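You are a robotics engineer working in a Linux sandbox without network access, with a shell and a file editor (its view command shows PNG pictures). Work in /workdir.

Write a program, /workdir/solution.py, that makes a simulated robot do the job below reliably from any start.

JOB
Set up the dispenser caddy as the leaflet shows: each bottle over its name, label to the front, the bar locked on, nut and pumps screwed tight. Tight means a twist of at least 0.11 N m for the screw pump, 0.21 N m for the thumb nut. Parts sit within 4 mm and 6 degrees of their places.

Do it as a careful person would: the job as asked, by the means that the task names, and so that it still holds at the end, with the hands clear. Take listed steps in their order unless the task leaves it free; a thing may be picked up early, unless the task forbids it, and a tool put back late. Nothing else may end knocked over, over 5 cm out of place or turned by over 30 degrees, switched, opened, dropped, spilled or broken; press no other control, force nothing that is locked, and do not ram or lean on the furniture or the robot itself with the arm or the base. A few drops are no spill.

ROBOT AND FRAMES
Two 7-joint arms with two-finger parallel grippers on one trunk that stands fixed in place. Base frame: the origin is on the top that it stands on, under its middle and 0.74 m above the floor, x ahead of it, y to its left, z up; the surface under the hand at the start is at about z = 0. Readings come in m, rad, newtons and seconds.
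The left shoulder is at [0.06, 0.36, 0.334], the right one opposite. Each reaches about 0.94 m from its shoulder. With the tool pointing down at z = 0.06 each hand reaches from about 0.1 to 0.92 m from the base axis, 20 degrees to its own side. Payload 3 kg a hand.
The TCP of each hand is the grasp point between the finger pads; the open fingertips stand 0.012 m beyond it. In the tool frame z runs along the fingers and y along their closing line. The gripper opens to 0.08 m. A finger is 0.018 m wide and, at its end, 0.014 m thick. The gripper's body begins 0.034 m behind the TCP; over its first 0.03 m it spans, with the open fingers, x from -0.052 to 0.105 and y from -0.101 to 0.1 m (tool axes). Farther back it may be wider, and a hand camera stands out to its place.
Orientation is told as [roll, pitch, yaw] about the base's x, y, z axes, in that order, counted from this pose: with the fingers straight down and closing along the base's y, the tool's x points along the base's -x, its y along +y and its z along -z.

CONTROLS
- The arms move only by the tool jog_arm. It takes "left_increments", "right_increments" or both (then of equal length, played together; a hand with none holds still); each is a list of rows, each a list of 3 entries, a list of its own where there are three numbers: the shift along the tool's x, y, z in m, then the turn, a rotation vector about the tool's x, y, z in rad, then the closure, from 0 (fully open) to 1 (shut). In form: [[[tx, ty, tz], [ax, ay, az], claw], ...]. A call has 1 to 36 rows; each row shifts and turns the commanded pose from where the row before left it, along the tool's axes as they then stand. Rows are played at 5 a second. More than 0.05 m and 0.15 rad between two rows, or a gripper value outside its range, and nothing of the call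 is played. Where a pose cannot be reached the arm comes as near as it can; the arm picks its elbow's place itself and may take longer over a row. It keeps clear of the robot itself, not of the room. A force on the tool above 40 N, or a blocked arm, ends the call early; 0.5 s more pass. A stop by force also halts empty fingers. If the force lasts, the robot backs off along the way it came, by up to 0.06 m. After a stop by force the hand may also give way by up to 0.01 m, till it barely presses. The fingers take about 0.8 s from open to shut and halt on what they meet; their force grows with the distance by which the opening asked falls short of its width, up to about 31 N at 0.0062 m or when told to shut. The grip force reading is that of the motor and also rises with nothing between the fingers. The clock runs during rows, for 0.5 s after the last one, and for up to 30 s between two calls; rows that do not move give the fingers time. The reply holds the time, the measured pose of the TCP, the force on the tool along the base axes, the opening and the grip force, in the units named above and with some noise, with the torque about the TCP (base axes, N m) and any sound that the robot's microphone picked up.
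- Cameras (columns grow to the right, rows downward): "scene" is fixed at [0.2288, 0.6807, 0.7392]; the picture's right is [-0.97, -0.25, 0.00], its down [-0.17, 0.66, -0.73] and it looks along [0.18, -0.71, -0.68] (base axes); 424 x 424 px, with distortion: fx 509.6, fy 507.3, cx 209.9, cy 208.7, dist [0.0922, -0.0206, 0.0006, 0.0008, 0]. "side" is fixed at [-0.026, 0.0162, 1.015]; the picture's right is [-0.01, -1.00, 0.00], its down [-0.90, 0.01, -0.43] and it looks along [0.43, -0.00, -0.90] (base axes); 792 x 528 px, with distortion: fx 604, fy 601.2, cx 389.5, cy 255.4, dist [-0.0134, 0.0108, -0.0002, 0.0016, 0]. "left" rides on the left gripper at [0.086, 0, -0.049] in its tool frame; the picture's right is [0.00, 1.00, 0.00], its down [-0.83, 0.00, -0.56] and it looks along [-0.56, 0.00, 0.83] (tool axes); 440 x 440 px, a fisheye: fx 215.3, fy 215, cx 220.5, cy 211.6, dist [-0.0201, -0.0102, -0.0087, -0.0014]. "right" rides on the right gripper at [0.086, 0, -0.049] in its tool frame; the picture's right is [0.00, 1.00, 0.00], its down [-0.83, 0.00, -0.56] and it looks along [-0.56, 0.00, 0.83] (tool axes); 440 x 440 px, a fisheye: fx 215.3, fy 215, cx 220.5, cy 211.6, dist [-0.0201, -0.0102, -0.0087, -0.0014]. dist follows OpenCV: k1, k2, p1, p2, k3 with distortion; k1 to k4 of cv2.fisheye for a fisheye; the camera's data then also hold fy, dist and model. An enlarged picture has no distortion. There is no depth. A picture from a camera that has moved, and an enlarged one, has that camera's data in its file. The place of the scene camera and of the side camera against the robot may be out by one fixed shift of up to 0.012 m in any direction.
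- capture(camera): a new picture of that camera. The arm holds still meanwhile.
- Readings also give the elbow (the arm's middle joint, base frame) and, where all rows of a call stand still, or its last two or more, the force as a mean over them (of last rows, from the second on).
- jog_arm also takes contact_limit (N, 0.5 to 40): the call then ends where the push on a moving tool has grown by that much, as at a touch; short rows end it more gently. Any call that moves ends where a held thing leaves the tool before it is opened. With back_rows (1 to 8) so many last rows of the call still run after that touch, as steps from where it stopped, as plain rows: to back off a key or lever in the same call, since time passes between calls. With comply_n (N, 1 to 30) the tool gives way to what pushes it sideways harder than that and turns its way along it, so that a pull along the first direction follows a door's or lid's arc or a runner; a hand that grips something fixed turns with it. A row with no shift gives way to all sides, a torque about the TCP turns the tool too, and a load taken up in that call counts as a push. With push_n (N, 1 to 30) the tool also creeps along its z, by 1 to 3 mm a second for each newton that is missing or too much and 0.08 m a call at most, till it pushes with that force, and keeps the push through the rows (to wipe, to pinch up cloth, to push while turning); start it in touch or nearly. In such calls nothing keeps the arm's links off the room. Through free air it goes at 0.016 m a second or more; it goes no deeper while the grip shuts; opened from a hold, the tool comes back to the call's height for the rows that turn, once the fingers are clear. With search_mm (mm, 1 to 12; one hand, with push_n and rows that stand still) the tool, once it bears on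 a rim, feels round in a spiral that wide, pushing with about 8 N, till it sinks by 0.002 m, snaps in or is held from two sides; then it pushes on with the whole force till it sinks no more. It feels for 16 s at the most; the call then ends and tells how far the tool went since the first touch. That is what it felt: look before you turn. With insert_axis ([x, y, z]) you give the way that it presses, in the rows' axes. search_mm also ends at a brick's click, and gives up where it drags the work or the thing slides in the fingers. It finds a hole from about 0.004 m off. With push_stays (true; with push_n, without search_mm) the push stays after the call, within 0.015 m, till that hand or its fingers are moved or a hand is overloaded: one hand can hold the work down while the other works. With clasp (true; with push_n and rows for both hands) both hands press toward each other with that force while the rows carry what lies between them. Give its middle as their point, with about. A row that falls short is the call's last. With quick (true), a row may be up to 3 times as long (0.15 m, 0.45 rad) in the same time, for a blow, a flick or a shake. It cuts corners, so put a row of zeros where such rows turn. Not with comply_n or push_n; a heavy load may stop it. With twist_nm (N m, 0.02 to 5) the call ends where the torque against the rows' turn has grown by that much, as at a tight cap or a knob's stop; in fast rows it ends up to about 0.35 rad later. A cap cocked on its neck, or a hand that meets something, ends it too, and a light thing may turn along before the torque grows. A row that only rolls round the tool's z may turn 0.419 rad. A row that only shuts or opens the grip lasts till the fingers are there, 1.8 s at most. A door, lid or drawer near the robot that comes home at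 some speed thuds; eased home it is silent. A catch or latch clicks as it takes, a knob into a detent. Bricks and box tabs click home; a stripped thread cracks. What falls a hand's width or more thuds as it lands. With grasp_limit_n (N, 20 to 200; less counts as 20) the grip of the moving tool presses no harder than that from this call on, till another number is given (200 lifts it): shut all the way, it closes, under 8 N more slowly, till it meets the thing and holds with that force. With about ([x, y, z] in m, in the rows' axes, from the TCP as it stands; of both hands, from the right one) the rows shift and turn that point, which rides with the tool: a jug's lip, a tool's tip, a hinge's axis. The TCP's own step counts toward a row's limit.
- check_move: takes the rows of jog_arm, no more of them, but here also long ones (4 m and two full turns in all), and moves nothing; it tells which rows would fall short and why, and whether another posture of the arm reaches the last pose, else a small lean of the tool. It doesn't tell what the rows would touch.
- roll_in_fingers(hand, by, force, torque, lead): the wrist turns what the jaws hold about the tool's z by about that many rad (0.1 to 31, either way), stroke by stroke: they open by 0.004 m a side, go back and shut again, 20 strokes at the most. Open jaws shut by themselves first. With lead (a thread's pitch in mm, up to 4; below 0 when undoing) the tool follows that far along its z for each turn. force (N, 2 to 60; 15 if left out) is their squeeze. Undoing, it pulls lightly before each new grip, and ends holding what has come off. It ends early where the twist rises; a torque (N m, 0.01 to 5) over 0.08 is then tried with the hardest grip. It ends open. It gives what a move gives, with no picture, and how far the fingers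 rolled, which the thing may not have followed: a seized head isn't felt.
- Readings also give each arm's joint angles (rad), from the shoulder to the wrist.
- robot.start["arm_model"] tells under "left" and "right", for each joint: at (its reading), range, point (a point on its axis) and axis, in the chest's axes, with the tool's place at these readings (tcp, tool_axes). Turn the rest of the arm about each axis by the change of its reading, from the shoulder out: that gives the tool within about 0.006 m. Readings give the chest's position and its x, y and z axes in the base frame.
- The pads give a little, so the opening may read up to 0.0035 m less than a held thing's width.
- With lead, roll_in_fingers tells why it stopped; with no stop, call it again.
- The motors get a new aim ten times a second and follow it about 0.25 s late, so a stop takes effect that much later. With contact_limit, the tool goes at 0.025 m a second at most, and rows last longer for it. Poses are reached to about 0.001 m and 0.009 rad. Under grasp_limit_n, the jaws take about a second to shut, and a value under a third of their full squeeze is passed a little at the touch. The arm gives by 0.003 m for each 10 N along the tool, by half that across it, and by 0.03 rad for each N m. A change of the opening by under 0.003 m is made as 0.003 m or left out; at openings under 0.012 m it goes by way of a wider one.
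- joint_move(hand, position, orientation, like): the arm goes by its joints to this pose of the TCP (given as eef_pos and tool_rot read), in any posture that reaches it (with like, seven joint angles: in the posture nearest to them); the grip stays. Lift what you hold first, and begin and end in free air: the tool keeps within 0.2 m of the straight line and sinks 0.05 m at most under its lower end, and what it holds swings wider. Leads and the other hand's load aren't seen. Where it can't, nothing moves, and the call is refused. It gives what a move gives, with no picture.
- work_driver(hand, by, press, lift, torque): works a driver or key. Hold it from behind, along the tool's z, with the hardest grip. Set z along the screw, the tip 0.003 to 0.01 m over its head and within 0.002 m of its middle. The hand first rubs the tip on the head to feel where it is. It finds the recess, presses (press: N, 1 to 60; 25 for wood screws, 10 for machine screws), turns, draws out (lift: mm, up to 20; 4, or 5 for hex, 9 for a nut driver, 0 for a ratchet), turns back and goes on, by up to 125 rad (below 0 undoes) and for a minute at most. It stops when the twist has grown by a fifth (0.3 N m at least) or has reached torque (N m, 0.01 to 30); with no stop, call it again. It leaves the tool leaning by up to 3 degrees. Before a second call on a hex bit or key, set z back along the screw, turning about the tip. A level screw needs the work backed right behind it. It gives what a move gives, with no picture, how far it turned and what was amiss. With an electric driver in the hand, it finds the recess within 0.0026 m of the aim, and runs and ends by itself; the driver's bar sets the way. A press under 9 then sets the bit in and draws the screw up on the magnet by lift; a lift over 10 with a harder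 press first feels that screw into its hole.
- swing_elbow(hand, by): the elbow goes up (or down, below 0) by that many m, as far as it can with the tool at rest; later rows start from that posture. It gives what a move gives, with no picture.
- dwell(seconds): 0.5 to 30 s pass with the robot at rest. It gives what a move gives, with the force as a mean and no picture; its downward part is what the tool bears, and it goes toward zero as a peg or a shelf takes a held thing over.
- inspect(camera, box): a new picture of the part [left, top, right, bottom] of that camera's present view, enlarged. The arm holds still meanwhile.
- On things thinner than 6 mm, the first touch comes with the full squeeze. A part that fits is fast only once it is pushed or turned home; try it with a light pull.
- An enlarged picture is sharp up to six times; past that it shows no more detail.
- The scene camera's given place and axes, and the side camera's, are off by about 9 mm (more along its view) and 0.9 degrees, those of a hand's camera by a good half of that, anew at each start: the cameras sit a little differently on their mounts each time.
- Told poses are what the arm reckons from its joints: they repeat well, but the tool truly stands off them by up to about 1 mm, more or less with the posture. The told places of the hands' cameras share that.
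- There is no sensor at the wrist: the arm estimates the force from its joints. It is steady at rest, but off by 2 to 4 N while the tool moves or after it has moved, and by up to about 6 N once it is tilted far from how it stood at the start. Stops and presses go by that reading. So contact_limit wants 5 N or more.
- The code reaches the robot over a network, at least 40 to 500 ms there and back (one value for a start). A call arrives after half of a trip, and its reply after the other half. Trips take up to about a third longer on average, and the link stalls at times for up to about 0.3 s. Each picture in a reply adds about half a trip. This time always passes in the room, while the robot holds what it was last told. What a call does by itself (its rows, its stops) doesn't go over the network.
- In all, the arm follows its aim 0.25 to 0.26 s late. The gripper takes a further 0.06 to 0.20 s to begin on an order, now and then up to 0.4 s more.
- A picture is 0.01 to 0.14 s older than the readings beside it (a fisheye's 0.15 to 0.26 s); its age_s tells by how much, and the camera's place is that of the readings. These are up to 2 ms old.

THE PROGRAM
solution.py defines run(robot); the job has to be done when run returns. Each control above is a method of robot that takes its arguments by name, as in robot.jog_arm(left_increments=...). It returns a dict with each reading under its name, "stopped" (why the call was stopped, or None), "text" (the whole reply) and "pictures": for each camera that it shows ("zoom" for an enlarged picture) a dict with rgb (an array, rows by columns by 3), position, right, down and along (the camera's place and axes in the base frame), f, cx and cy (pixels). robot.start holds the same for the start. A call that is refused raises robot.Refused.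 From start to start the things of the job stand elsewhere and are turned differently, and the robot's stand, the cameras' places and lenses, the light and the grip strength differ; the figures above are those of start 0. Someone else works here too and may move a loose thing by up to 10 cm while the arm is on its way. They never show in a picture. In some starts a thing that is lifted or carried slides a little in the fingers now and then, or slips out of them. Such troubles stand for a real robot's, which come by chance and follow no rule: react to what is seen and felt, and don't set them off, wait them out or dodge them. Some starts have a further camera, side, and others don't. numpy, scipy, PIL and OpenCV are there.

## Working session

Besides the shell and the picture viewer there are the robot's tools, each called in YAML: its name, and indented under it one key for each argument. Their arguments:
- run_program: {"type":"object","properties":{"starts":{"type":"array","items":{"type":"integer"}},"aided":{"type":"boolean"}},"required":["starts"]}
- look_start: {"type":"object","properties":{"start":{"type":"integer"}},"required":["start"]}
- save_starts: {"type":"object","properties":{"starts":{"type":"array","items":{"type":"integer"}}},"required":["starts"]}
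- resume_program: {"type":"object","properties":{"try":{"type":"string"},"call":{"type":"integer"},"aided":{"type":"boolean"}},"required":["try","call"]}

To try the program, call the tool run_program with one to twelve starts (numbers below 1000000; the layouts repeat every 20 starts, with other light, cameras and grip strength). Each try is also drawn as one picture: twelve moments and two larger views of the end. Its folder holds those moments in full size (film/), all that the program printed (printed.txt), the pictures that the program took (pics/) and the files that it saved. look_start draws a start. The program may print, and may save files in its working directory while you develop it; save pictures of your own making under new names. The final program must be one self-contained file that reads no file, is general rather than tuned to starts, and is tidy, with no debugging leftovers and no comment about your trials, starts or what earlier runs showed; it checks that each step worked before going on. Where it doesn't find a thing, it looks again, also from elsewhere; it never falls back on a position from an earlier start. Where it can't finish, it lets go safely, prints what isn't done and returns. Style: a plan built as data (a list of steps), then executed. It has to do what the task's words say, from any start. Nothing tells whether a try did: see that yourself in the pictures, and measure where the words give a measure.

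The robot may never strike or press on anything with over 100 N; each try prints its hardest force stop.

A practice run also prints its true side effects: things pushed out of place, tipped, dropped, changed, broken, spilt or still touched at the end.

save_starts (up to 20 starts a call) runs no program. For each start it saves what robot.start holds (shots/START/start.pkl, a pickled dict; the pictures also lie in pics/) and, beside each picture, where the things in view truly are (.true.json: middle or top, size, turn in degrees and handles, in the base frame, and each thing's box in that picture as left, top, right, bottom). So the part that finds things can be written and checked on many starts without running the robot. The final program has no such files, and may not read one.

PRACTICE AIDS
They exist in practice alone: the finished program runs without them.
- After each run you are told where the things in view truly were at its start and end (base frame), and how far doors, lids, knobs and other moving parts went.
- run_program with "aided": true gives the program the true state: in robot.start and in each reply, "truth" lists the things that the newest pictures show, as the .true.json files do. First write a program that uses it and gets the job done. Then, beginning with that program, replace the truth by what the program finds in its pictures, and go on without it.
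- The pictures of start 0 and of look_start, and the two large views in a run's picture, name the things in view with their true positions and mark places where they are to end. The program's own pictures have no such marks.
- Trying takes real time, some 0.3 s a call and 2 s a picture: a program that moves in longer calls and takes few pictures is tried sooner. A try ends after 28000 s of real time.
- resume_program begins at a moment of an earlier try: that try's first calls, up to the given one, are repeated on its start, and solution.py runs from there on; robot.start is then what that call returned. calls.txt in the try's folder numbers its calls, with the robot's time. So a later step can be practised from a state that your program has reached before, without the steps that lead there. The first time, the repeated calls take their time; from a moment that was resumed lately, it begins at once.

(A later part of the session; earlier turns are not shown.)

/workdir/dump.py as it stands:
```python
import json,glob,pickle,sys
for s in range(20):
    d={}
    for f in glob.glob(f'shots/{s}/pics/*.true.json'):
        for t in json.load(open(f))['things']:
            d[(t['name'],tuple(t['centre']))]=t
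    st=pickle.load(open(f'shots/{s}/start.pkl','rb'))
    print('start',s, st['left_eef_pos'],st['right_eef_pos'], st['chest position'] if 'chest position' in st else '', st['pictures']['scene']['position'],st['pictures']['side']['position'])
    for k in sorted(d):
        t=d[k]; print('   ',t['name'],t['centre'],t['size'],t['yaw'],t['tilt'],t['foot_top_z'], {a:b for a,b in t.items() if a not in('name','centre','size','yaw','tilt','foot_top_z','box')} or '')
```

View /workdir/v/a.png

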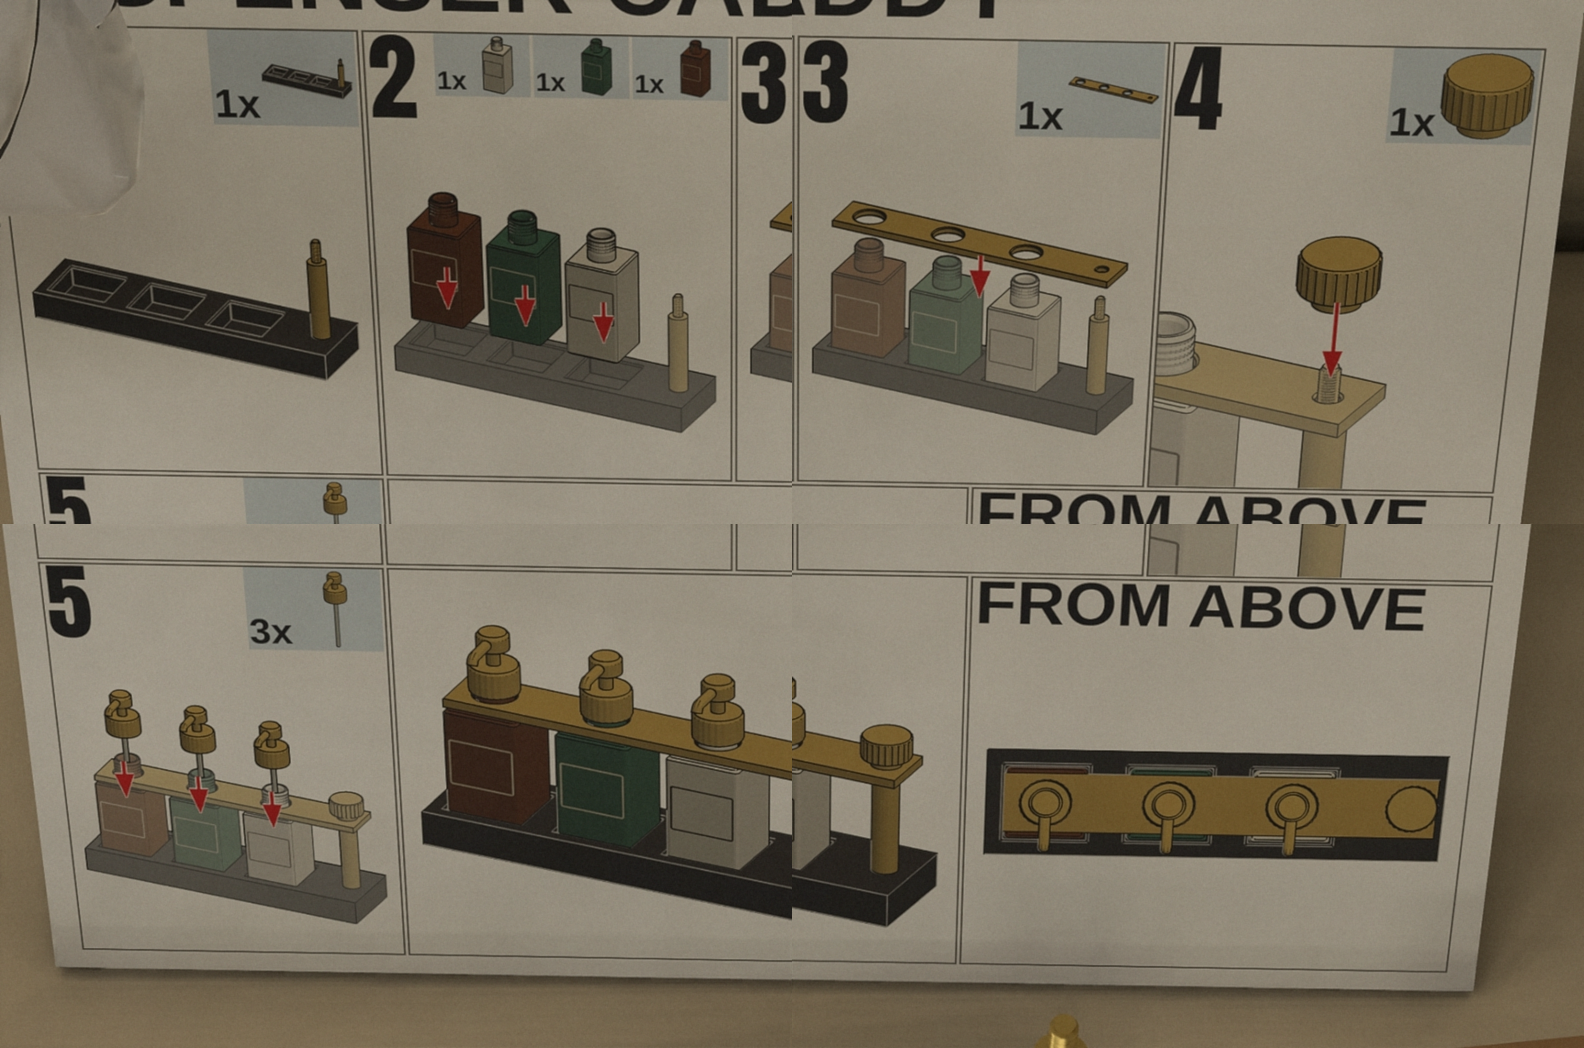

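View /workdir/v/b.png

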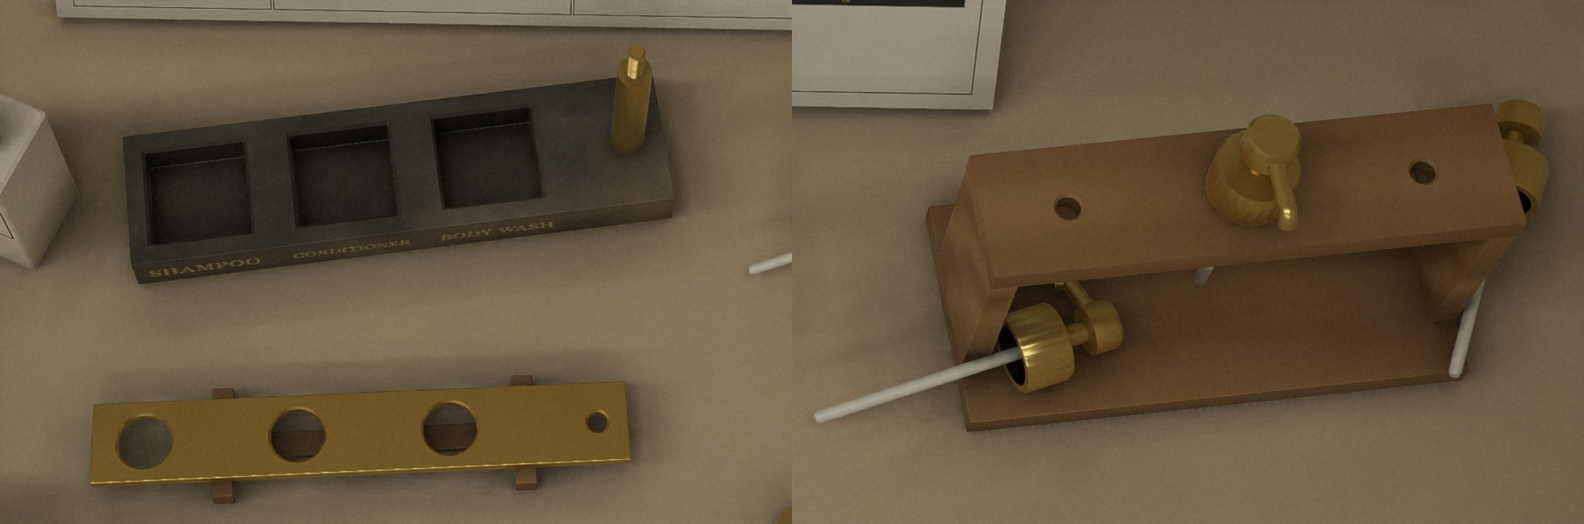

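View /workdir/runs/002_start0/film.png

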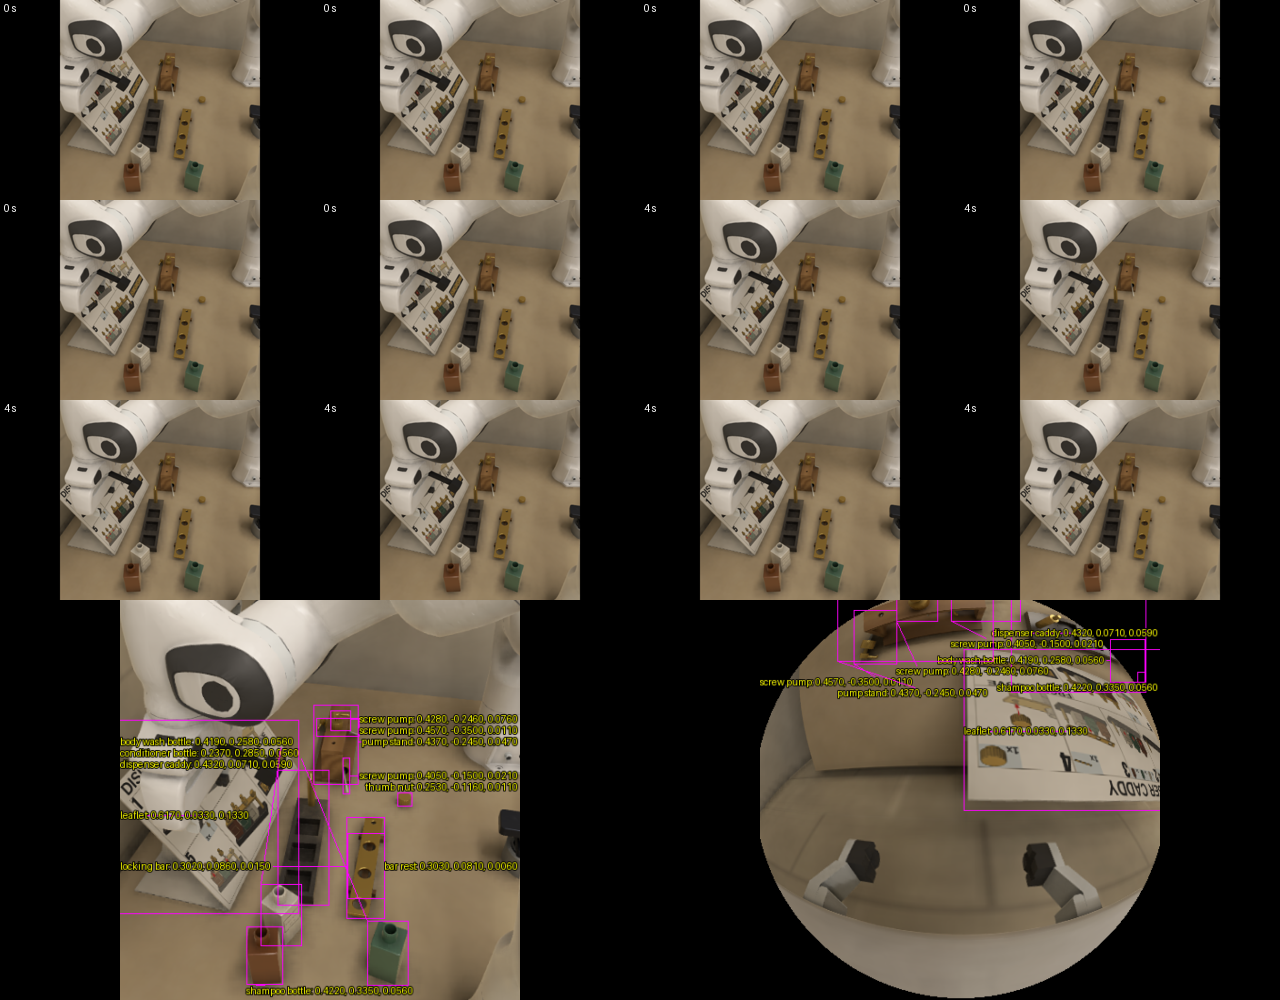

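```bash
mkdir -p /workdir/dev; cd /workdir
cat > dev/base.py <<'E'
import numpy as np, pickle, json
from scipy.spatial.transform import Rotation as Rot
R0=np.diag([-1.,1,-1])
def rz(a): return Rot.from_euler('z',a).as_matrix()
def ry(a): return Rot.from_euler('y',a).as_matrix()
def rx(a): return Rot.from_euler('x',a).as_matrix()
def rv(v): return Rot.from_rotvec(v).as_matrix()
def logR(R): return Rot.from_matrix(R).as_rotvec()
def down(yaw,pitch=0): return rz(yaw)@ry(pitch)@R0
class Bot:
    def __init__(s,robot):
        s.r=robot; s.last=robot.start; s.claw={h:1-robot.start[h+'_gripper_width']/0.08 for h in('left','right')}
        for h in s.claw:
            s.claw[h]=1.0 if robot.start[h+'_finger_force']>8 else float(np.clip(s.claw[h],0,1))
    def pose(s,h):
        return np.array(s.last[h+'_eef_pos']),Rot.from_euler('xyz',s.last[h+'_tool_rot']).as_matrix()@R0
    def rows(s,h,way,claw=None,v=0.04,w=0.14,start=None):
        p,R=start or s.pose(h); rows=[]; c=s.claw[h] if claw is None else claw
        for p1,R1 in way:
            p1=np.array(p1,float); d=logR(R.T@R1)
            roll=np.linalg.norm(d[:2])<1e-6
            n=max(1,int(np.ceil(max(np.linalg.norm(p1-p)/v,np.linalg.norm(d)/w))))
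            dp=(p1-p)/n
            for i in range(n):
                rows.append([list(map(float,R.T@dp)),list(map(float,d/n)),float(c)]); R=R@rv(d/n)
            p=p1
        return rows
    def jog(s,h,rows,**k):
        for i in range(0,len(rows),36):
            s.last=s.r.jog_arm(**{h+'_increments':rows[i:i+36]},**k)
            s.claw[h]=rows[i:i+36][-1][2]
            if s.last['stopped']: print('STOP',s.last['stopped']); break
        return s.last
    def go(s,h,p,R=None,claw=None,v=0.04,w=0.14,**k):
        if R is None: R=s.pose(h)[1]
        return s.jog(h,s.rows(h,[(p,R)],claw,v,w),**k)
    def grip(s,h,c,n=1,**k):
        return s.jog(h,[[[0,0,0],[0,0,0],c]]*n,**k)
    def show(s,h,tag=''):
        l=s.last; print(tag,'t',l['t'],h,*[l[h+'_'+k] for k in('eef_pos','tool_rot','contact_force','wrist_torque','gripper_width','finger_force','joint angles')])
        ex=[x for x in l['text'].split('\n') if not x.startswith(('left','right','chest','t:'))]
        if ex: print('   ',ex)
    def zoom(s,h,P,half,save=None):
        p,R=s.pose(h); c=s.r.start['pictures'][h] if h in s.r.start.get('pictures',{}) else dict(f=215.,cx=220,cy=212)
        pc=p+R@np.array([.086,0,-.049]); A=R@np.array([[0,1,0],[-.8267,0,-.5628],[-.5628,0,.8267]]).T
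        q=A.T@(np.array(P)-pc); th=np.arctan2(np.hypot(*q[:2]),q[2]); u=np.array([c['cx'],c['cy']])+c['f']*th*(1-0.02*th*th-0.01*th**4)*q[:2]/(np.hypot(*q[:2])+1e-9)
        return s.r.inspect(camera=h,box=[int(u[0]-half),int(u[1]-half),int(u[0]+half),int(u[1]+half)])
def thing(tr,name): return [t for t in tr if t['name']==name]
E
cat > solution.py <<'E'
import sys,os; sys.path.insert(0,'/workdir/dev')
from base import *
def run(robot):
    print(os.getcwd(), os.path.exists('/workdir/dev/base.py'))
    b=Bot(robot); tr=robot.start['truth']
    b.go('left',[0.45,0.3,0.32],down(0)); b.show('left')
    b.grip('left',0); b.show('left','zero row')
    b.grip('left',0); b.show('left','zero row')
    b.go('left',[0.45,0.3,0.32],down(0)); b.show('left','again')
    b.go('left',[0.45,0.3,0.32],down(0)); b.show('left','again')
    for P in ([.181,.167,.09],[.205,.284,.09],[.159,.255,.09],[.23,.439,.09],[.262,.285,.09],[.30,.3,.09],[.122,.123,.09]):
        for h in('left','right'):
          for yaw in (0,1.57,-1.57):
            rows=b.rows(h,[(np.array(P)+[0,0,.2],down(yaw)),(P,down(yaw))],v=0.1,w=0.5)
            print(P,h,yaw,len(rows),robot.check_move(**{h+'_increments':rows})['text'])
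E
```

```text
(no output)
```

run_program:
  starts: [9]
  aided: true

```text
start 9: the program ran to its end; ended at 10 s after 47 calls; force stops 0; side effects: none; picture: runs/003_start9/film.png
truly, at the start (base frame, m): dispenser caddy middle [0.37, -0.022, 0.059], turned -118.0 degrees; shampoo bottle middle [0.315, 0.293, 0.056], turned -78.0 degrees; conditioner bottle middle [0.181, 0.167, 0.056], turned -40.0 degrees; body wash bottle middle [0.271, 0.195, 0.056], turned -110.0 degrees; locking bar middle [0.171, -0.071, 0.015], turned -61.0 degrees; screw pump middle [0.351, -0.266, 0.076], turned -75.0 degrees; screw pump middle [0.376, -0.326, 0.076], turned -67.0 degrees; screw pump middle [0.402, -0.386, 0.076], turned -59.0 degrees; thumb nut middle [0.161, -0.229, 0.011], turned -112.0 degrees; leaflet middle [0.601, 0.023, 0.133], turned -92.0 degrees; pump stand middle [0.385, -0.323, 0.047], turned -67.0 degrees
truly, at the end (base frame, m): dispenser caddy middle [0.37, -0.022, 0.059], turned -118.0 degrees; shampoo bottle middle [0.315, 0.293, 0.056], turned -78.0 degrees; conditioner bottle middle [0.181, 0.167, 0.056], turned -40.0 degrees; body wash bottle middle [0.271, 0.195, 0.056], turned -110.0 degrees; locking bar middle [0.171, -0.071, 0.015], turned -61.0 degrees; screw pump middle [0.351, -0.266, 0.076], turned -75.0 degrees; screw pump middle [0.376, -0.326, 0.076], turned -67.0 degrees; screw pump middle [0.402, -0.386, 0.076], turned -59.0 degrees; thumb nut middle [0.161, -0.229, 0.011], turned -112.0 degrees; pump stand middle [0.385, -0.323, 0.047], turned -67.0 degrees; leaflet middle [0.601, 0.023, 0.133], turned -92.0 degrees
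 0.09] right 1.57 10 right hand would fall short: row 6, 7, 8, 9, 10 (row 6: the arm would meet the other arm; short by 0.031 m and 0.07 rad; another posture of the arm reaches the last pose)
[0.262, 0.285, 0.09] right -1.57 10 right hand would fall short: row 6, 7, 8, 9, 10 (row 6: the arm would meet the other arm; short by 0.031 m and 0.07 rad; another posture of the arm reaches the last pose)
[0.3, 0.3, 0.09] left 0 5 left hand would fall short: row 4, 5 (row 4: the arm would meet the robot's body; short by 0.058 m and 0.0 rad; another posture of the arm reaches the last pose)
[0.3, 0.3, 0.09] left 1.57 7 left hand would fall short: row 6, 7 (row 6: the arm would meet the robot's body; short by 0.049 m and 0.0 rad; another posture of the arm reaches the last pose)
[0.3, 0.3, 0.09] left -1.57 7 left hand would fall short: row 6, 7 (row 6: the arm would meet the robot's body; short by 0.058 m and 0.0 rad; another posture of the arm reaches the last pose)
[0.3, 0.3, 0.09] right 0 10 right hand would fall short: row 6, 7, 8, 9, 10 (row 6: the arm would meet the other arm; short by 0.059 m and 0.0 rad; another posture of the arm reaches the last pose)
[0.3, 0.3, 0.09] right 1.57 10 right hand would fall short: row 6, 7, 8, 9, 10 (row 6: the arm would meet the other arm; short by 0.059 m and 0.122 rad; another posture of the arm reaches the last pose)
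[0.3, 0.3, 0.09] right -1.57 10 right hand would fall short: row 6, 7, 8, 9, 10 (row 6: the arm would meet the other arm; short by 0.061 m and 0.122 rad; another posture of the arm reaches the last pose)
[0.122, 0.123, 0.09] left 0 7 left hand would fall short: row 6, 7 (row 6: joint 2, 4 at its end (1 is at the shoulder); short by 0.034 m and 0.0 rad; another posture of the arm reaches the last pose)
[0.122, 0.123, 0.09] left 1.57 7 left hand would fall short: row 6, 7 (row 6: joint 2, 4 at its end (1 is at the shoulder); short by 0.034 m and 0.0 rad; another posture of the arm reaches the last pose)
[0.122, 0.123, 0.09] left -1.57 7 left hand would fall short: row 6, 7 (row 6: joint 2, 4 at its end (1 is at the shoulder); short by 0.034 m and 0.0 rad; another posture of the arm reaches the last pose)
[0.122, 0.123, 0.09] right 0 9 every row is in reach
[0.122, 0.123, 0.09] right 1.57 9 every row is in reach
[0.122, 0.123, 0.09] right -1.57 9 right hand would fall short: row 6, 7, 8, 9 (row 6: the arm would meet the robot's body; short by 0.074 m and 0.192 rad; another posture of the arm reaches the last pose)
```

```bash
cd /workdir; cut -c1-230 runs/003_start9/printed.txt | sed 's/hand would fall short//; s/another posture of the arm reaches the last pose/OTHER/'| head -36
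```

```text
/workdir/runs/003_start9 True
 t 2.2 left [0.4491, 0.2998, 0.3197] [-0.005, 0.0, 0.003] [0.0, -1.3, 0.9] [0.27, -0.14, -0.05] 0.0799 0.1 [0.26, -0.461, -0.105, 2.571, -0.047, 1.028, 0.195]
zero row t 3.0 left [0.4497, 0.2997, 0.3199] [-0.003, 0.002, 0.003] [-0.3, -1.7, 0.6] [0.26, -0.12, -0.03] 0.0799 0.0 [0.26, -0.459, -0.103, 2.567, -0.049, 1.031, 0.197]
zero row t 3.8 left [0.4497, 0.2997, 0.3199] [-0.003, 0.002, 0.003] [-0.3, -1.7, 0.5] [0.25, -0.11, -0.03] 0.0799 0.0 [0.26, -0.459, -0.103, 2.567, -0.049, 1.031, 0.197]
again t 4.6 left [0.4497, 0.2997, 0.3199] [0.003, 0.0, -0.002] [0.3, -1.1, 0.3] [0.17, -0.08, -0.04] 0.0799 0.1 [0.26, -0.457, -0.099, 2.567, -0.056, 1.031, 0.197]
again t 5.5 left [0.4505, 0.3003, 0.3198] [0.003, 0.0, -0.002] [0.8, -0.2, 1.2] [0.04, 0.03, 0.0] 0.0799 0.0 [0.258, -0.456, -0.101, 2.566, -0.056, 1.031, 0.195]
[0.181, 0.167, 0.09] left 0 7 left : row 5, 6, 7 (row 5: joint 2, 4 at its end (1 is at the shoulder); short by 0.009 m and 0.0 rad; OTHER)
[0.181, 0.167, 0.09] left 1.57 7 left : row 5, 6, 7 (row 5: joint 2, 4 at its end (1 is at the shoulder); short by 0.009 m and 0.0 rad; OTHER)
[0.181, 0.167, 0.09] left -1.57 7 left : row 5, 6, 7 (row 5: joint 2, 4 at its end (1 is at the shoulder); short by 0.009 m and 0.0 rad; OTHER)
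[0.181, 0.167, 0.09] right 0 10 every row is in reach
[0.181, 0.167, 0.09] right 1.57 10 every row is in reach
[0.181, 0.167, 0.09] right -1.57 10 right : row 7, 8, 9, 10 (row 7: the arm would meet the robot's body; short by 0.056 m and 0.14 rad; OTHER)
[0.205, 0.284, 0.09] left 0 6 left : row 3, 4, 5, 6 (row 3: joint 2, 4 at its end (1 is at the shoulder); short by 0.021 m and 0.0 rad; no clear posture reaches the last pose from here; it does with the tool t
[0.205, 0.284, 0.09] left 1.57 7 left : row 4, 5, 6, 7 (row 4: the arm would meet the robot's body; short by 0.036 m and 0.244 rad; no clear posture reaches the last pose from here; it does with the tool turne
[0.205, 0.284, 0.09] left -1.57 7 left : row 4, 5, 6, 7 (row 4: the arm would meet the robot's body; short by 0.027 m and 0.157 rad; no clear posture reaches the last pose from here; it does with the tool turn
[0.205, 0.284, 0.09] right 0 11 right : row 7, 8, 9, 10, 11 (row 7: the arm would meet the other arm; short by 0.007 m and 0.0 rad; no clear posture reaches the last pose from here; it does with the tool turne
[0.205, 0.284, 0.09] right 1.57 11 right : row 7, 8, 9, 10, 11 (row 7: the arm would meet the other arm; short by 0.007 m and 0.017 rad; no clear posture reaches the last pose from here; it does with the tool 
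[0.205, 0.284, 0.09] right -1.57 11 right : row 7, 8, 9, 10, 11 (row 7: the arm would meet the robot's body; short by 0.007 m and 0.017 rad; no clear posture reaches the last pose from here; it does with the t
[0.159, 0.255, 0.09] left 0 6 left : row 3, 4, 5, 6 (row 3: the arm would meet the robot's body; short by 0.073 m and 0.0 rad; no clear posture reaches the last pose from here)
[0.159, 0.255, 0.09] left 1.57 7 left : row 4, 5, 6, 7 (row 4: the arm would meet the robot's body; short by 0.07 m and 0.367 rad; no clear posture reaches the last pose from here; it does with the tool turned
[0.159, 0.255, 0.09] left -1.57 7 left : row 4, 5, 6, 7 (row 4: the arm would meet the robot's body; short by 0.074 m and 0.384 rad; no clear posture reaches the last pose from here; it does with the tool turn
[0.159, 0.255, 0.09] right 0 10 right : row 7, 8, 9, 10 (row 7: the arm would meet the other arm; short by 0.05 m and 0.0 rad; no clear posture reaches the last pose from here)
[0.159, 0.255, 0.09] right 1.57 10 right : row 7, 8, 9, 10 (row 7: the arm would meet the other arm; short by 0.056 m and 0.122 rad; no clear posture reaches the last pose from here; it does with the tool turn
[0.159, 0.255, 0.09] right -1.57 10 right : row 7, 8, 9, 10 (row 7: the arm would meet the robot's body; short by 0.099 m and 0.209 rad; no clear posture reaches the last pose from here; it does with the tool 
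[0.23, 0.439, 0.09] left 0 6 left : row 3, 4, 5, 6 (row 3: the arm would meet the robot's body; short by 0.026 m and 0.0 rad; no clear posture reaches the last pose from here; it does with the tool turned by [
[0.23, 0.439, 0.09] left 1.57 7 left : row 4, 5, 6, 7 (row 4: the arm would meet the robot's body; short by 0.029 m and 0.175 rad; no clear posture reaches the last pose from here; it does with the tool turned
[0.23, 0.439, 0.09] left -1.57 7 left : row 4, 5, 6, 7 (row 4: the arm would meet the robot's body; short by 0.027 m and 0.157 rad; no clear posture reaches the last pose from here; it does with the tool turne
[0.23, 0.439, 0.09] right 0 12 right : row 6, 7, 8, 9, 10, 11, 12 (row 6: the arm would meet the other arm; short by 0.009 m and 0.0 rad; no clear posture reaches the last pose from here)
[0.23, 0.439, 0.09] right 1.57 12 right : row 6, 7, 8, 9, 10, 11, 12 (row 6: the arm would meet the other arm; short by 0.009 m and 0.017 rad; no clear posture reaches the last pose from here)
[0.23, 0.439, 0.09] right -1.57 12 right : row 6, 7, 8, 9, 10, 11, 12 (row 6: the arm would meet the other arm; short by 0.009 m and 0.017 rad; no clear posture reaches the last pose from here)
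[0.262, 0.285, 0.09] left 0 5 left : row 3, 4, 5 (row 3: the arm would meet the robot's body; short by 0.044 m and 0.0 rad; OTHER)
[0.262, 0.285, 0.09] left 1.57 7 left : row 5, 6, 7 (row 5: joint 2, 4 at its end (1 is at the shoulder); short by 0.03 m and 0.0 rad; OTHER)
[0.262, 0.285, 0.09] left -1.57 7 left : row 5, 6, 7 (row 5: joint 2, 4 at its end (1 is at the shoulder); short by 0.03 m and 0.0 rad; OTHER)
[0.262, 0.285, 0.09] right 0 10 right : row 6, 7, 8, 9, 10 (row 6: the arm would meet the other arm; short by 0.031 m and 0.0 rad; OTHER)
[0.262, 0.285, 0.09] right 1.57 10 right : row 6, 7, 8, 9, 10 (row 6: the arm would meet the other arm; short by 0.031 m and 0.07 rad; OTHER)
[0.262, 0.285, 0.09] right -1.57 10 right : row 6, 7, 8, 9, 10 (row 6: the arm would meet the other arm; short by 0.031 m and 0.07 rad; OTHER)
```

```bash
cd /workdir; cat >> dev/base.py <<'E'
def proj(c,P):
    q=np.array([c['right'],c['down'],c['along']])@(np.array(P)-c['position'])
    return np.array([c['cx']+c['f']*q[0]/q[2],c['cy']+c['f']*q[1]/q[2]])
def zoomfix(robot,cam,P,half):
    u=proj(robot.start['pictures'][cam],P)
    return robot.inspect(camera=cam,box=[int(u[0]-half*1.5),int(u[1]-half),int(u[0]+half*1.5),int(u[1]+half)])
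E
cat > solution.py <<'E'
import sys,os; sys.path.insert(0,'/workdir/dev')
from base import *
def run(robot):
    b=Bot(robot); tr=robot.start['truth']
    P=np.array([0.40,0.1,0.25])
    b.go('left',[0.45,0.3,0.36],down(0))
    b.go('left',P,down(0)); b.show('left')
    zoomfix(robot,'side',P+[0,0,0.08],100)
    b.go('left',P,down(-np.pi/2)); b.show('left')
    zoomfix(robot,'side',P+[0,0,0.08],100)
    zoomfix(robot,'side',P+[0,0,0.02],45)
    b.grip('left',0.625); b.show('left')
    zoomfix(robot,'side',P+[0,0,0.02],45)
    b.go('left',P,down(0)); b.show('left')
    zoomfix(robot,'side',P+[0,0,0.02],45)
    zoomfix(robot,'side',[0.353,-0.143,0.1],45)
    zoomfix(robot,'side',[0.342,0.247,0.07],60)
    zoomfix(robot,'side',[0.35,-0.04,0.07],45)
    b.zoom('left',P,100)
    robot.capture(camera='left')
E
```

```text
(no output)
```

run_program:
  starts: [4]
  aided: true

```text
start 4: the program ran to its end; ended at 15 s after 15 calls; force stops 0; side effects: none; picture: runs/004_start4/film.png
truly, at the start (base frame, m): dispenser caddy middle [0.327, 0.064, 0.059], turned -77.0 degrees; shampoo bottle middle [0.223, 0.414, 0.056], turned -128.0 degrees; conditioner bottle middle [0.262, 0.285, 0.056], turned -91.0 degrees; body wash bottle middle [0.342, 0.247, 0.056], turned -95.0 degrees; locking bar middle [0.18, 0.123, 0.015], turned -85.0 degrees; screw pump middle [0.353, -0.143, 0.076], turned -84.0 degrees; screw pump middle [0.369, -0.206, 0.076], turned -76.0 degrees; screw pump middle [0.41, -0.356, 0.011], turned -95.0 degrees; thumb nut middle [0.225, -0.077, 0.011], turned -9.0 degrees; leaflet middle [0.515, 0.129, 0.133], turned -88.0 degrees; pump stand middle [0.378, -0.204, 0.047], turned -76.0 degrees
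truly, at the end (base frame, m): dispenser caddy middle [0.327, 0.064, 0.059], turned -77.0 degrees; shampoo bottle middle [0.223, 0.414, 0.056], turned -128.0 degrees; conditioner bottle middle [0.262, 0.285, 0.056], turned -91.0 degrees; body wash bottle middle [0.342, 0.247, 0.056], turned -95.0 degrees; locking bar middle [0.18, 0.123, 0.015], turned -85.0 degrees; screw pump middle [0.353, -0.143, 0.076], turned -84.0 degrees; screw pump middle [0.369, -0.206, 0.076], turned -76.0 degrees; screw pump middle [0.41, -0.356, 0.011], turned -95.0 degrees; thumb nut middle [0.225, -0.077, 0.011], turned -9.0 degrees; leaflet middle [0.515, 0.129, 0.133], turned -88.0 degrees; bar rest middle [0.181, 0.118, 0.006], turned -85.0 degrees; pump stand middle [0.378, -0.204, 0.047], turned -76.0 degrees
 t 3.4 left [0.3998, 0.0998, 0.25] [0.003, 0.0, 0.002] [-2.0, 0.7, 1.2] [-0.04, 0.0, -0.13] 0.08 0.0 [0.239, -0.264, 0.417, 2.567, 0.141, 0.822, 0.55]
    ['head pan, tilt: [0.089, 1.201]']
 t 7.0 left [0.4, 0.1003, 0.2502] [0.0, 0.0, -1.572] [-2.1, 0.3, -0.2] [0.16, -0.28, -0.26] 0.08 0.1 [0.438, -0.248, 0.216, 2.569, 0.072, 0.817, -0.976]
    ['head pan, tilt: [0.089, 1.201]']
 t 9.2 left [0.3999, 0.1003, 0.2501] [0.0, 0.0, -1.572] [-2.2, 0.2, -0.3] [0.15, -0.29, -0.26] 0.0298 0.1 [0.438, -0.248, 0.216, 2.569, 0.072, 0.817, -0.974]
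    ['head pan, tilt: [0.089, 1.201]']
 t 12.8 left [0.4001, 0.1007, 0.2505] [-0.003, 0.005, 0.005] [-1.2, -0.8, -0.4] [0.2, -0.17, -0.28] 0.0298 0.0 [0.248, -0.264, 0.405, 2.567, 0.148, 0.826, 0.545]
    ['head pan, tilt: [0.089, 1.201]']
```

```bash
cd /workdir; cat > dev/mont.py <<'E'
import cv2,numpy as np,sys
# mont.py out cols width files...
out,cols,w=sys.argv[1],int(sys.argv[2]),int(sys.argv[3])
ims=[]
for f in sys.argv[4:]:
    i=cv2.imread(f); i=cv2.resize(i,(w,int(i.shape[0]*w/i.shape[1])),interpolation=cv2.INTER_AREA if w<i.shape[1] else cv2.INTER_CUBIC)
    cv2.putText(i,f.split('/')[-1][:-4],(3,14),0,0.45,(0,255,255),1); ims.append(i)
h=max(i.shape[0] for i in ims)
ims=[np.pad(i,((0,h-i.shape[0]),(0,0),(0,0))) for i in ims]
while len(ims)%cols: ims.append(ims[0]*0)
cv2.imwrite(out,np.vstack([np.hstack(ims[k:k+cols]) for k in range(0,len(ims),cols)]))
E
R=$(ls -d runs/*|tail -1); ls $R/pics/*.png; cat $R/printed.txt; python3 dev/mont.py v/a.png 2 792 $(ls $R/pics/*zoom.png|head -4); python3 dev/mont.py v/b.png 2 792 $(ls $R/pics/*zoom.png|tail -n +5|head -4)
```

```text
runs/004_start4/pics/000_left.png
runs/004_start4/pics/000_right.png
runs/004_start4/pics/000_scene.png
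runs/004_start4/pics/000_side.png
runs/004_start4/pics/003_zoom.png
runs/004_start4/pics/006_zoom.png
runs/004_start4/pics/007_zoom.png
runs/004_start4/pics/009_zoom.png
runs/004_start4/pics/012_zoom.png
runs/004_start4/pics/013_zoom.png
runs/004_start4/pics/014_zoom.png
runs/004_start4/pics/015_zoom.png
runs/004_start4/pics/016_zoom.png
runs/004_start4/pics/017_left.png
 t 3.4 left [0.3998, 0.0998, 0.25] [0.003, 0.0, 0.002] [-2.0, 0.7, 1.2] [-0.04, 0.0, -0.13] 0.08 0.0 [0.239, -0.264, 0.417, 2.567, 0.141, 0.822, 0.55]
    ['head pan, tilt: [0.089, 1.201]']
 t 7.0 left [0.4, 0.1003, 0.2502] [0.0, 0.0, -1.572] [-2.1, 0.3, -0.2] [0.16, -0.28, -0.26] 0.08 0.1 [0.438, -0.248, 0.216, 2.569, 0.072, 0.817, -0.976]
    ['head pan, tilt: [0.089, 1.201]']
 t 9.2 left [0.3999, 0.1003, 0.2501] [0.0, 0.0, -1.572] [-2.2, 0.2, -0.3] [0.15, -0.29, -0.26] 0.0298 0.1 [0.438, -0.248, 0.216, 2.569, 0.072, 0.817, -0.974]
    ['head pan, tilt: [0.089, 1.201]']
 t 12.8 left [0.4001, 0.1007, 0.2505] [-0.003, 0.005, 0.005] [-1.2, -0.8, -0.4] [0.2, -0.17, -0.28] 0.0298 0.0 [0.248, -0.264, 0.405, 2.567, 0.148, 0.826, 0.545]
    ['head pan, tilt: [0.089, 1.201]']
```

View /workdir/v/a.png

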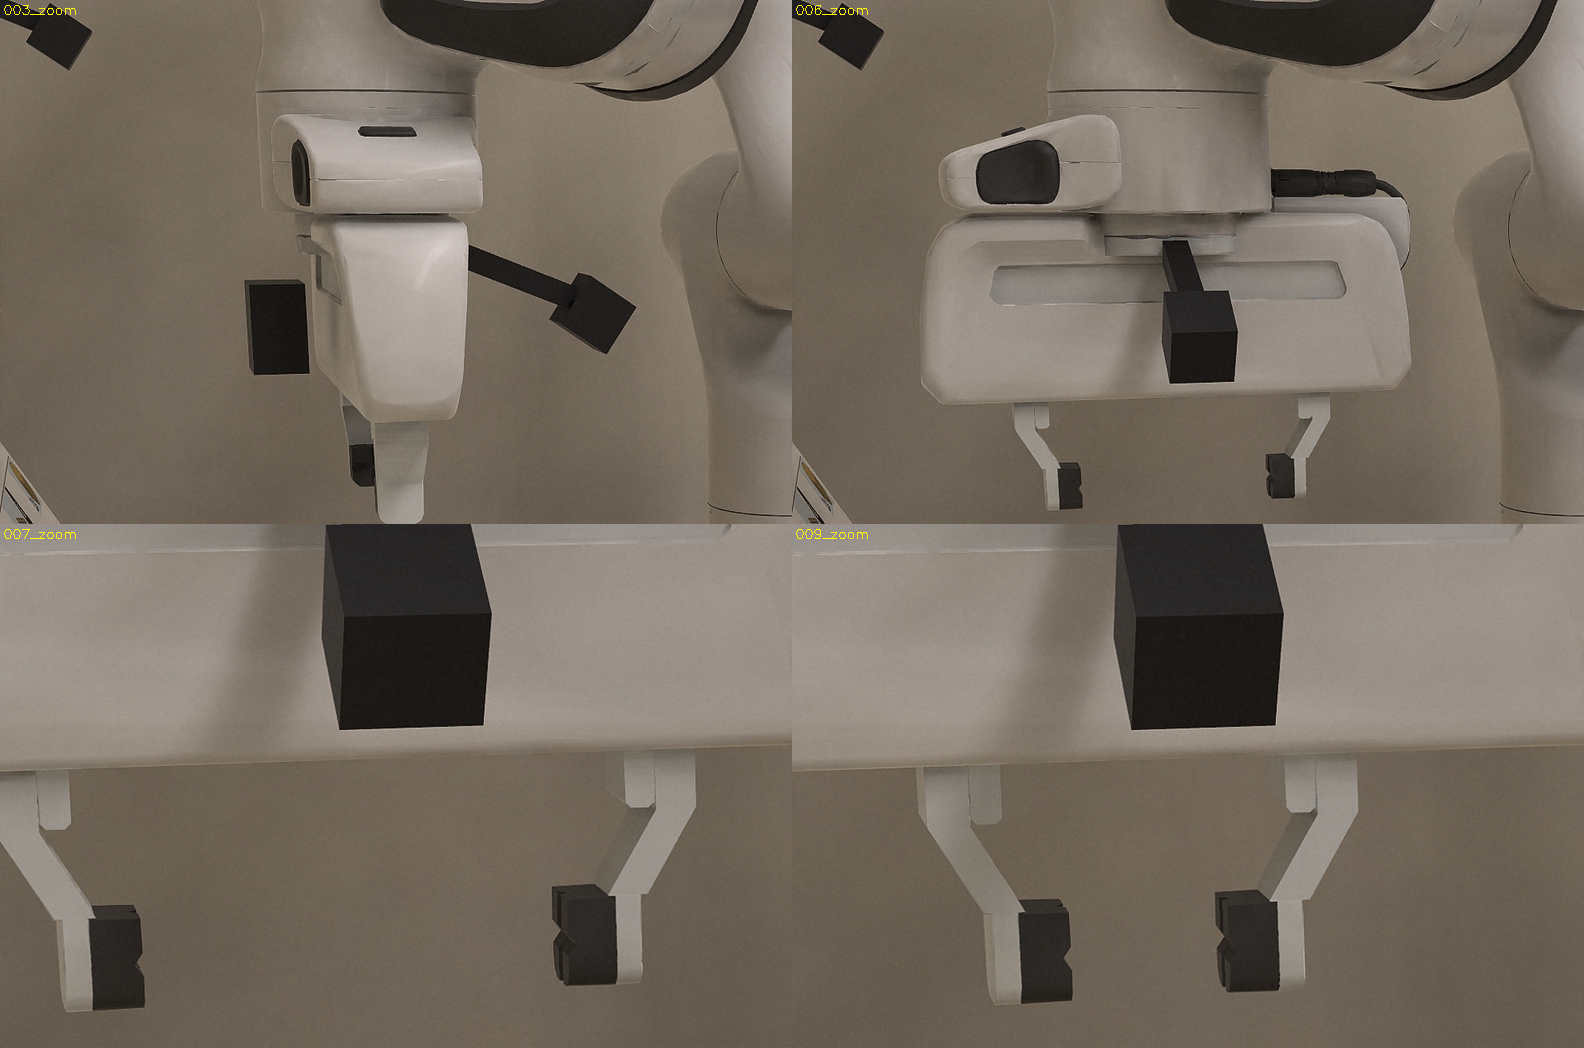

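View /workdir/v/b.png

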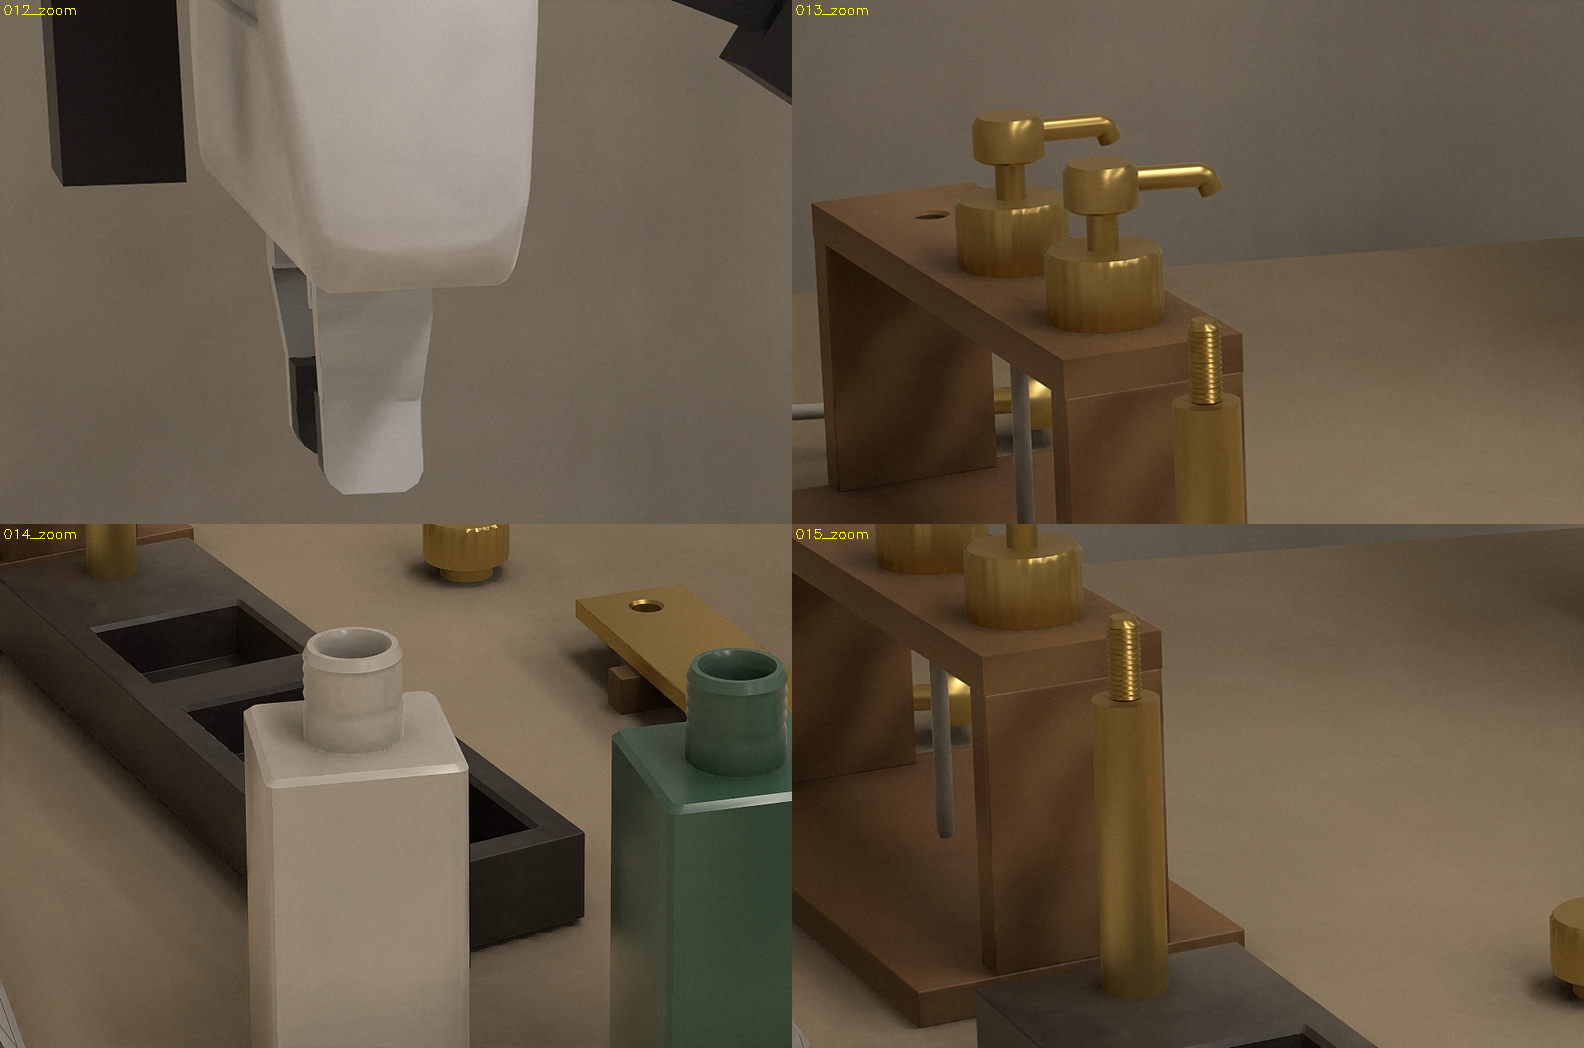

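```bash
cd /workdir
python3 - <<'E'
import re
s=open('dev/base.py').read()
s=s.replace("    def rows(s,h,way","""    def base(s,h):
        p,R=s.pose(h); c=s.cmd.get(h)
        if c is not None and np.linalg.norm(c[0]-p)<0.0025 and np.linalg.norm(logR(c[1].T@R))<0.015: return c
        return p,R
    def rows(s,h,way""")
s=s.replace("start or s.pose(h)","start or s.base(h)").replace("s.r=robot;","s.r=robot; s.cmd={};")
s=s.replace("""            s.last=s.r.jog_arm""","""            p,R=s.base(h)
            for r in rows[i:i+36]: p=p+R@r[0]; R=R@rv(r[1])
            s.cmd[h]=(p,R)
            s.last=s.r.jog_arm""")
s=s.replace("if s.last['stopped']: print('STOP',s.last['stopped']); break","if s.last['stopped'] or 'push_n' in k: s.cmd[h]=None\n            if s.last['stopped']: print('STOP',s.last['stopped']); break")
s=s.replace("if R is None: R=s.pose(h)[1]","if R is None: R=s.base(h)[1]")
s+='''
def wrap(a): return (a+np.pi)%(2*np.pi)-np.pi
def T(t): return np.array(t['centre']),np.radians(t['yaw'])
def cl(w): return float(1-w/0.08)
Z=np.array([0,0,1.])
def truth(b,name,cam='side'):
    r=b.r.capture(camera=cam); L=thing(r['truth'],name)
    for t in L: print('   TRUTH',name,t['centre'],t['yaw'],t['tilt'],t['foot_top_z'])
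    return L
'''
open('dev/base.py','w').write(s)
E
cat > solution.py <<'E'
import sys,os; sys.path.insert(0,'/workdir/dev')
from base import *
def run(robot):
    b=Bot(robot); tr=robot.start['truth']
    c,cy=T(thing(tr,'dispenser caddy')[0]); ex=rz(cy)[:,0]
    b.go('right',[0.45,-0.40,0.38],down(0))
    b.go('left',[0.42,0.25,0.34],down(0))
    h='left'
    for name,k in (('body wash bottle',2),('conditioner bottle',1),('shampoo bottle',0)):
        p,y=T(thing(tr,name)[0]); d=wrap(cy-y)
        opts=[(max(abs(wrap(y+j*np.pi/2)),abs(wrap(y+j*np.pi/2)+d)),wrap(y+j*np.pi/2)) for j in range(4)]
        g=min(opts)[1]; print(name,g,g+d)
        b.go(h,[p[0],p[1],0.26],down(g),claw=0); b.go(h,[p[0],p[1],0.085],down(g)); b.show(h,'at')
        b.grip(h,1); b.show(h,'grip')
        b.go(h,[p[0],p[1],0.26],down(g)); b.show(h,'up')
        q=c+ex*(-0.1+0.07*k)
        b.go(h,[q[0],q[1],0.26],down(g+d)); b.go(h,[q[0],q[1],0.125],down(g+d)); b.show(h,'over')
        zoomfix(robot,'side',q*[1,1,0]+[0,0,0.04],45)
        b.go(h,[q[0],q[1],0.08],down(g+d),v=0.005,contact_limit=6); b.show(h,'down')
        b.grip(h,cl(0.056)); b.go(h,[q[0],q[1],0.26]); b.go(h,[0.40,0.27,0.3])
        truth(b,name)
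    zoomfix(robot,'side',c*[1,1,0]+[0,0,0.06],60)
E
```

```text
(no output)
```

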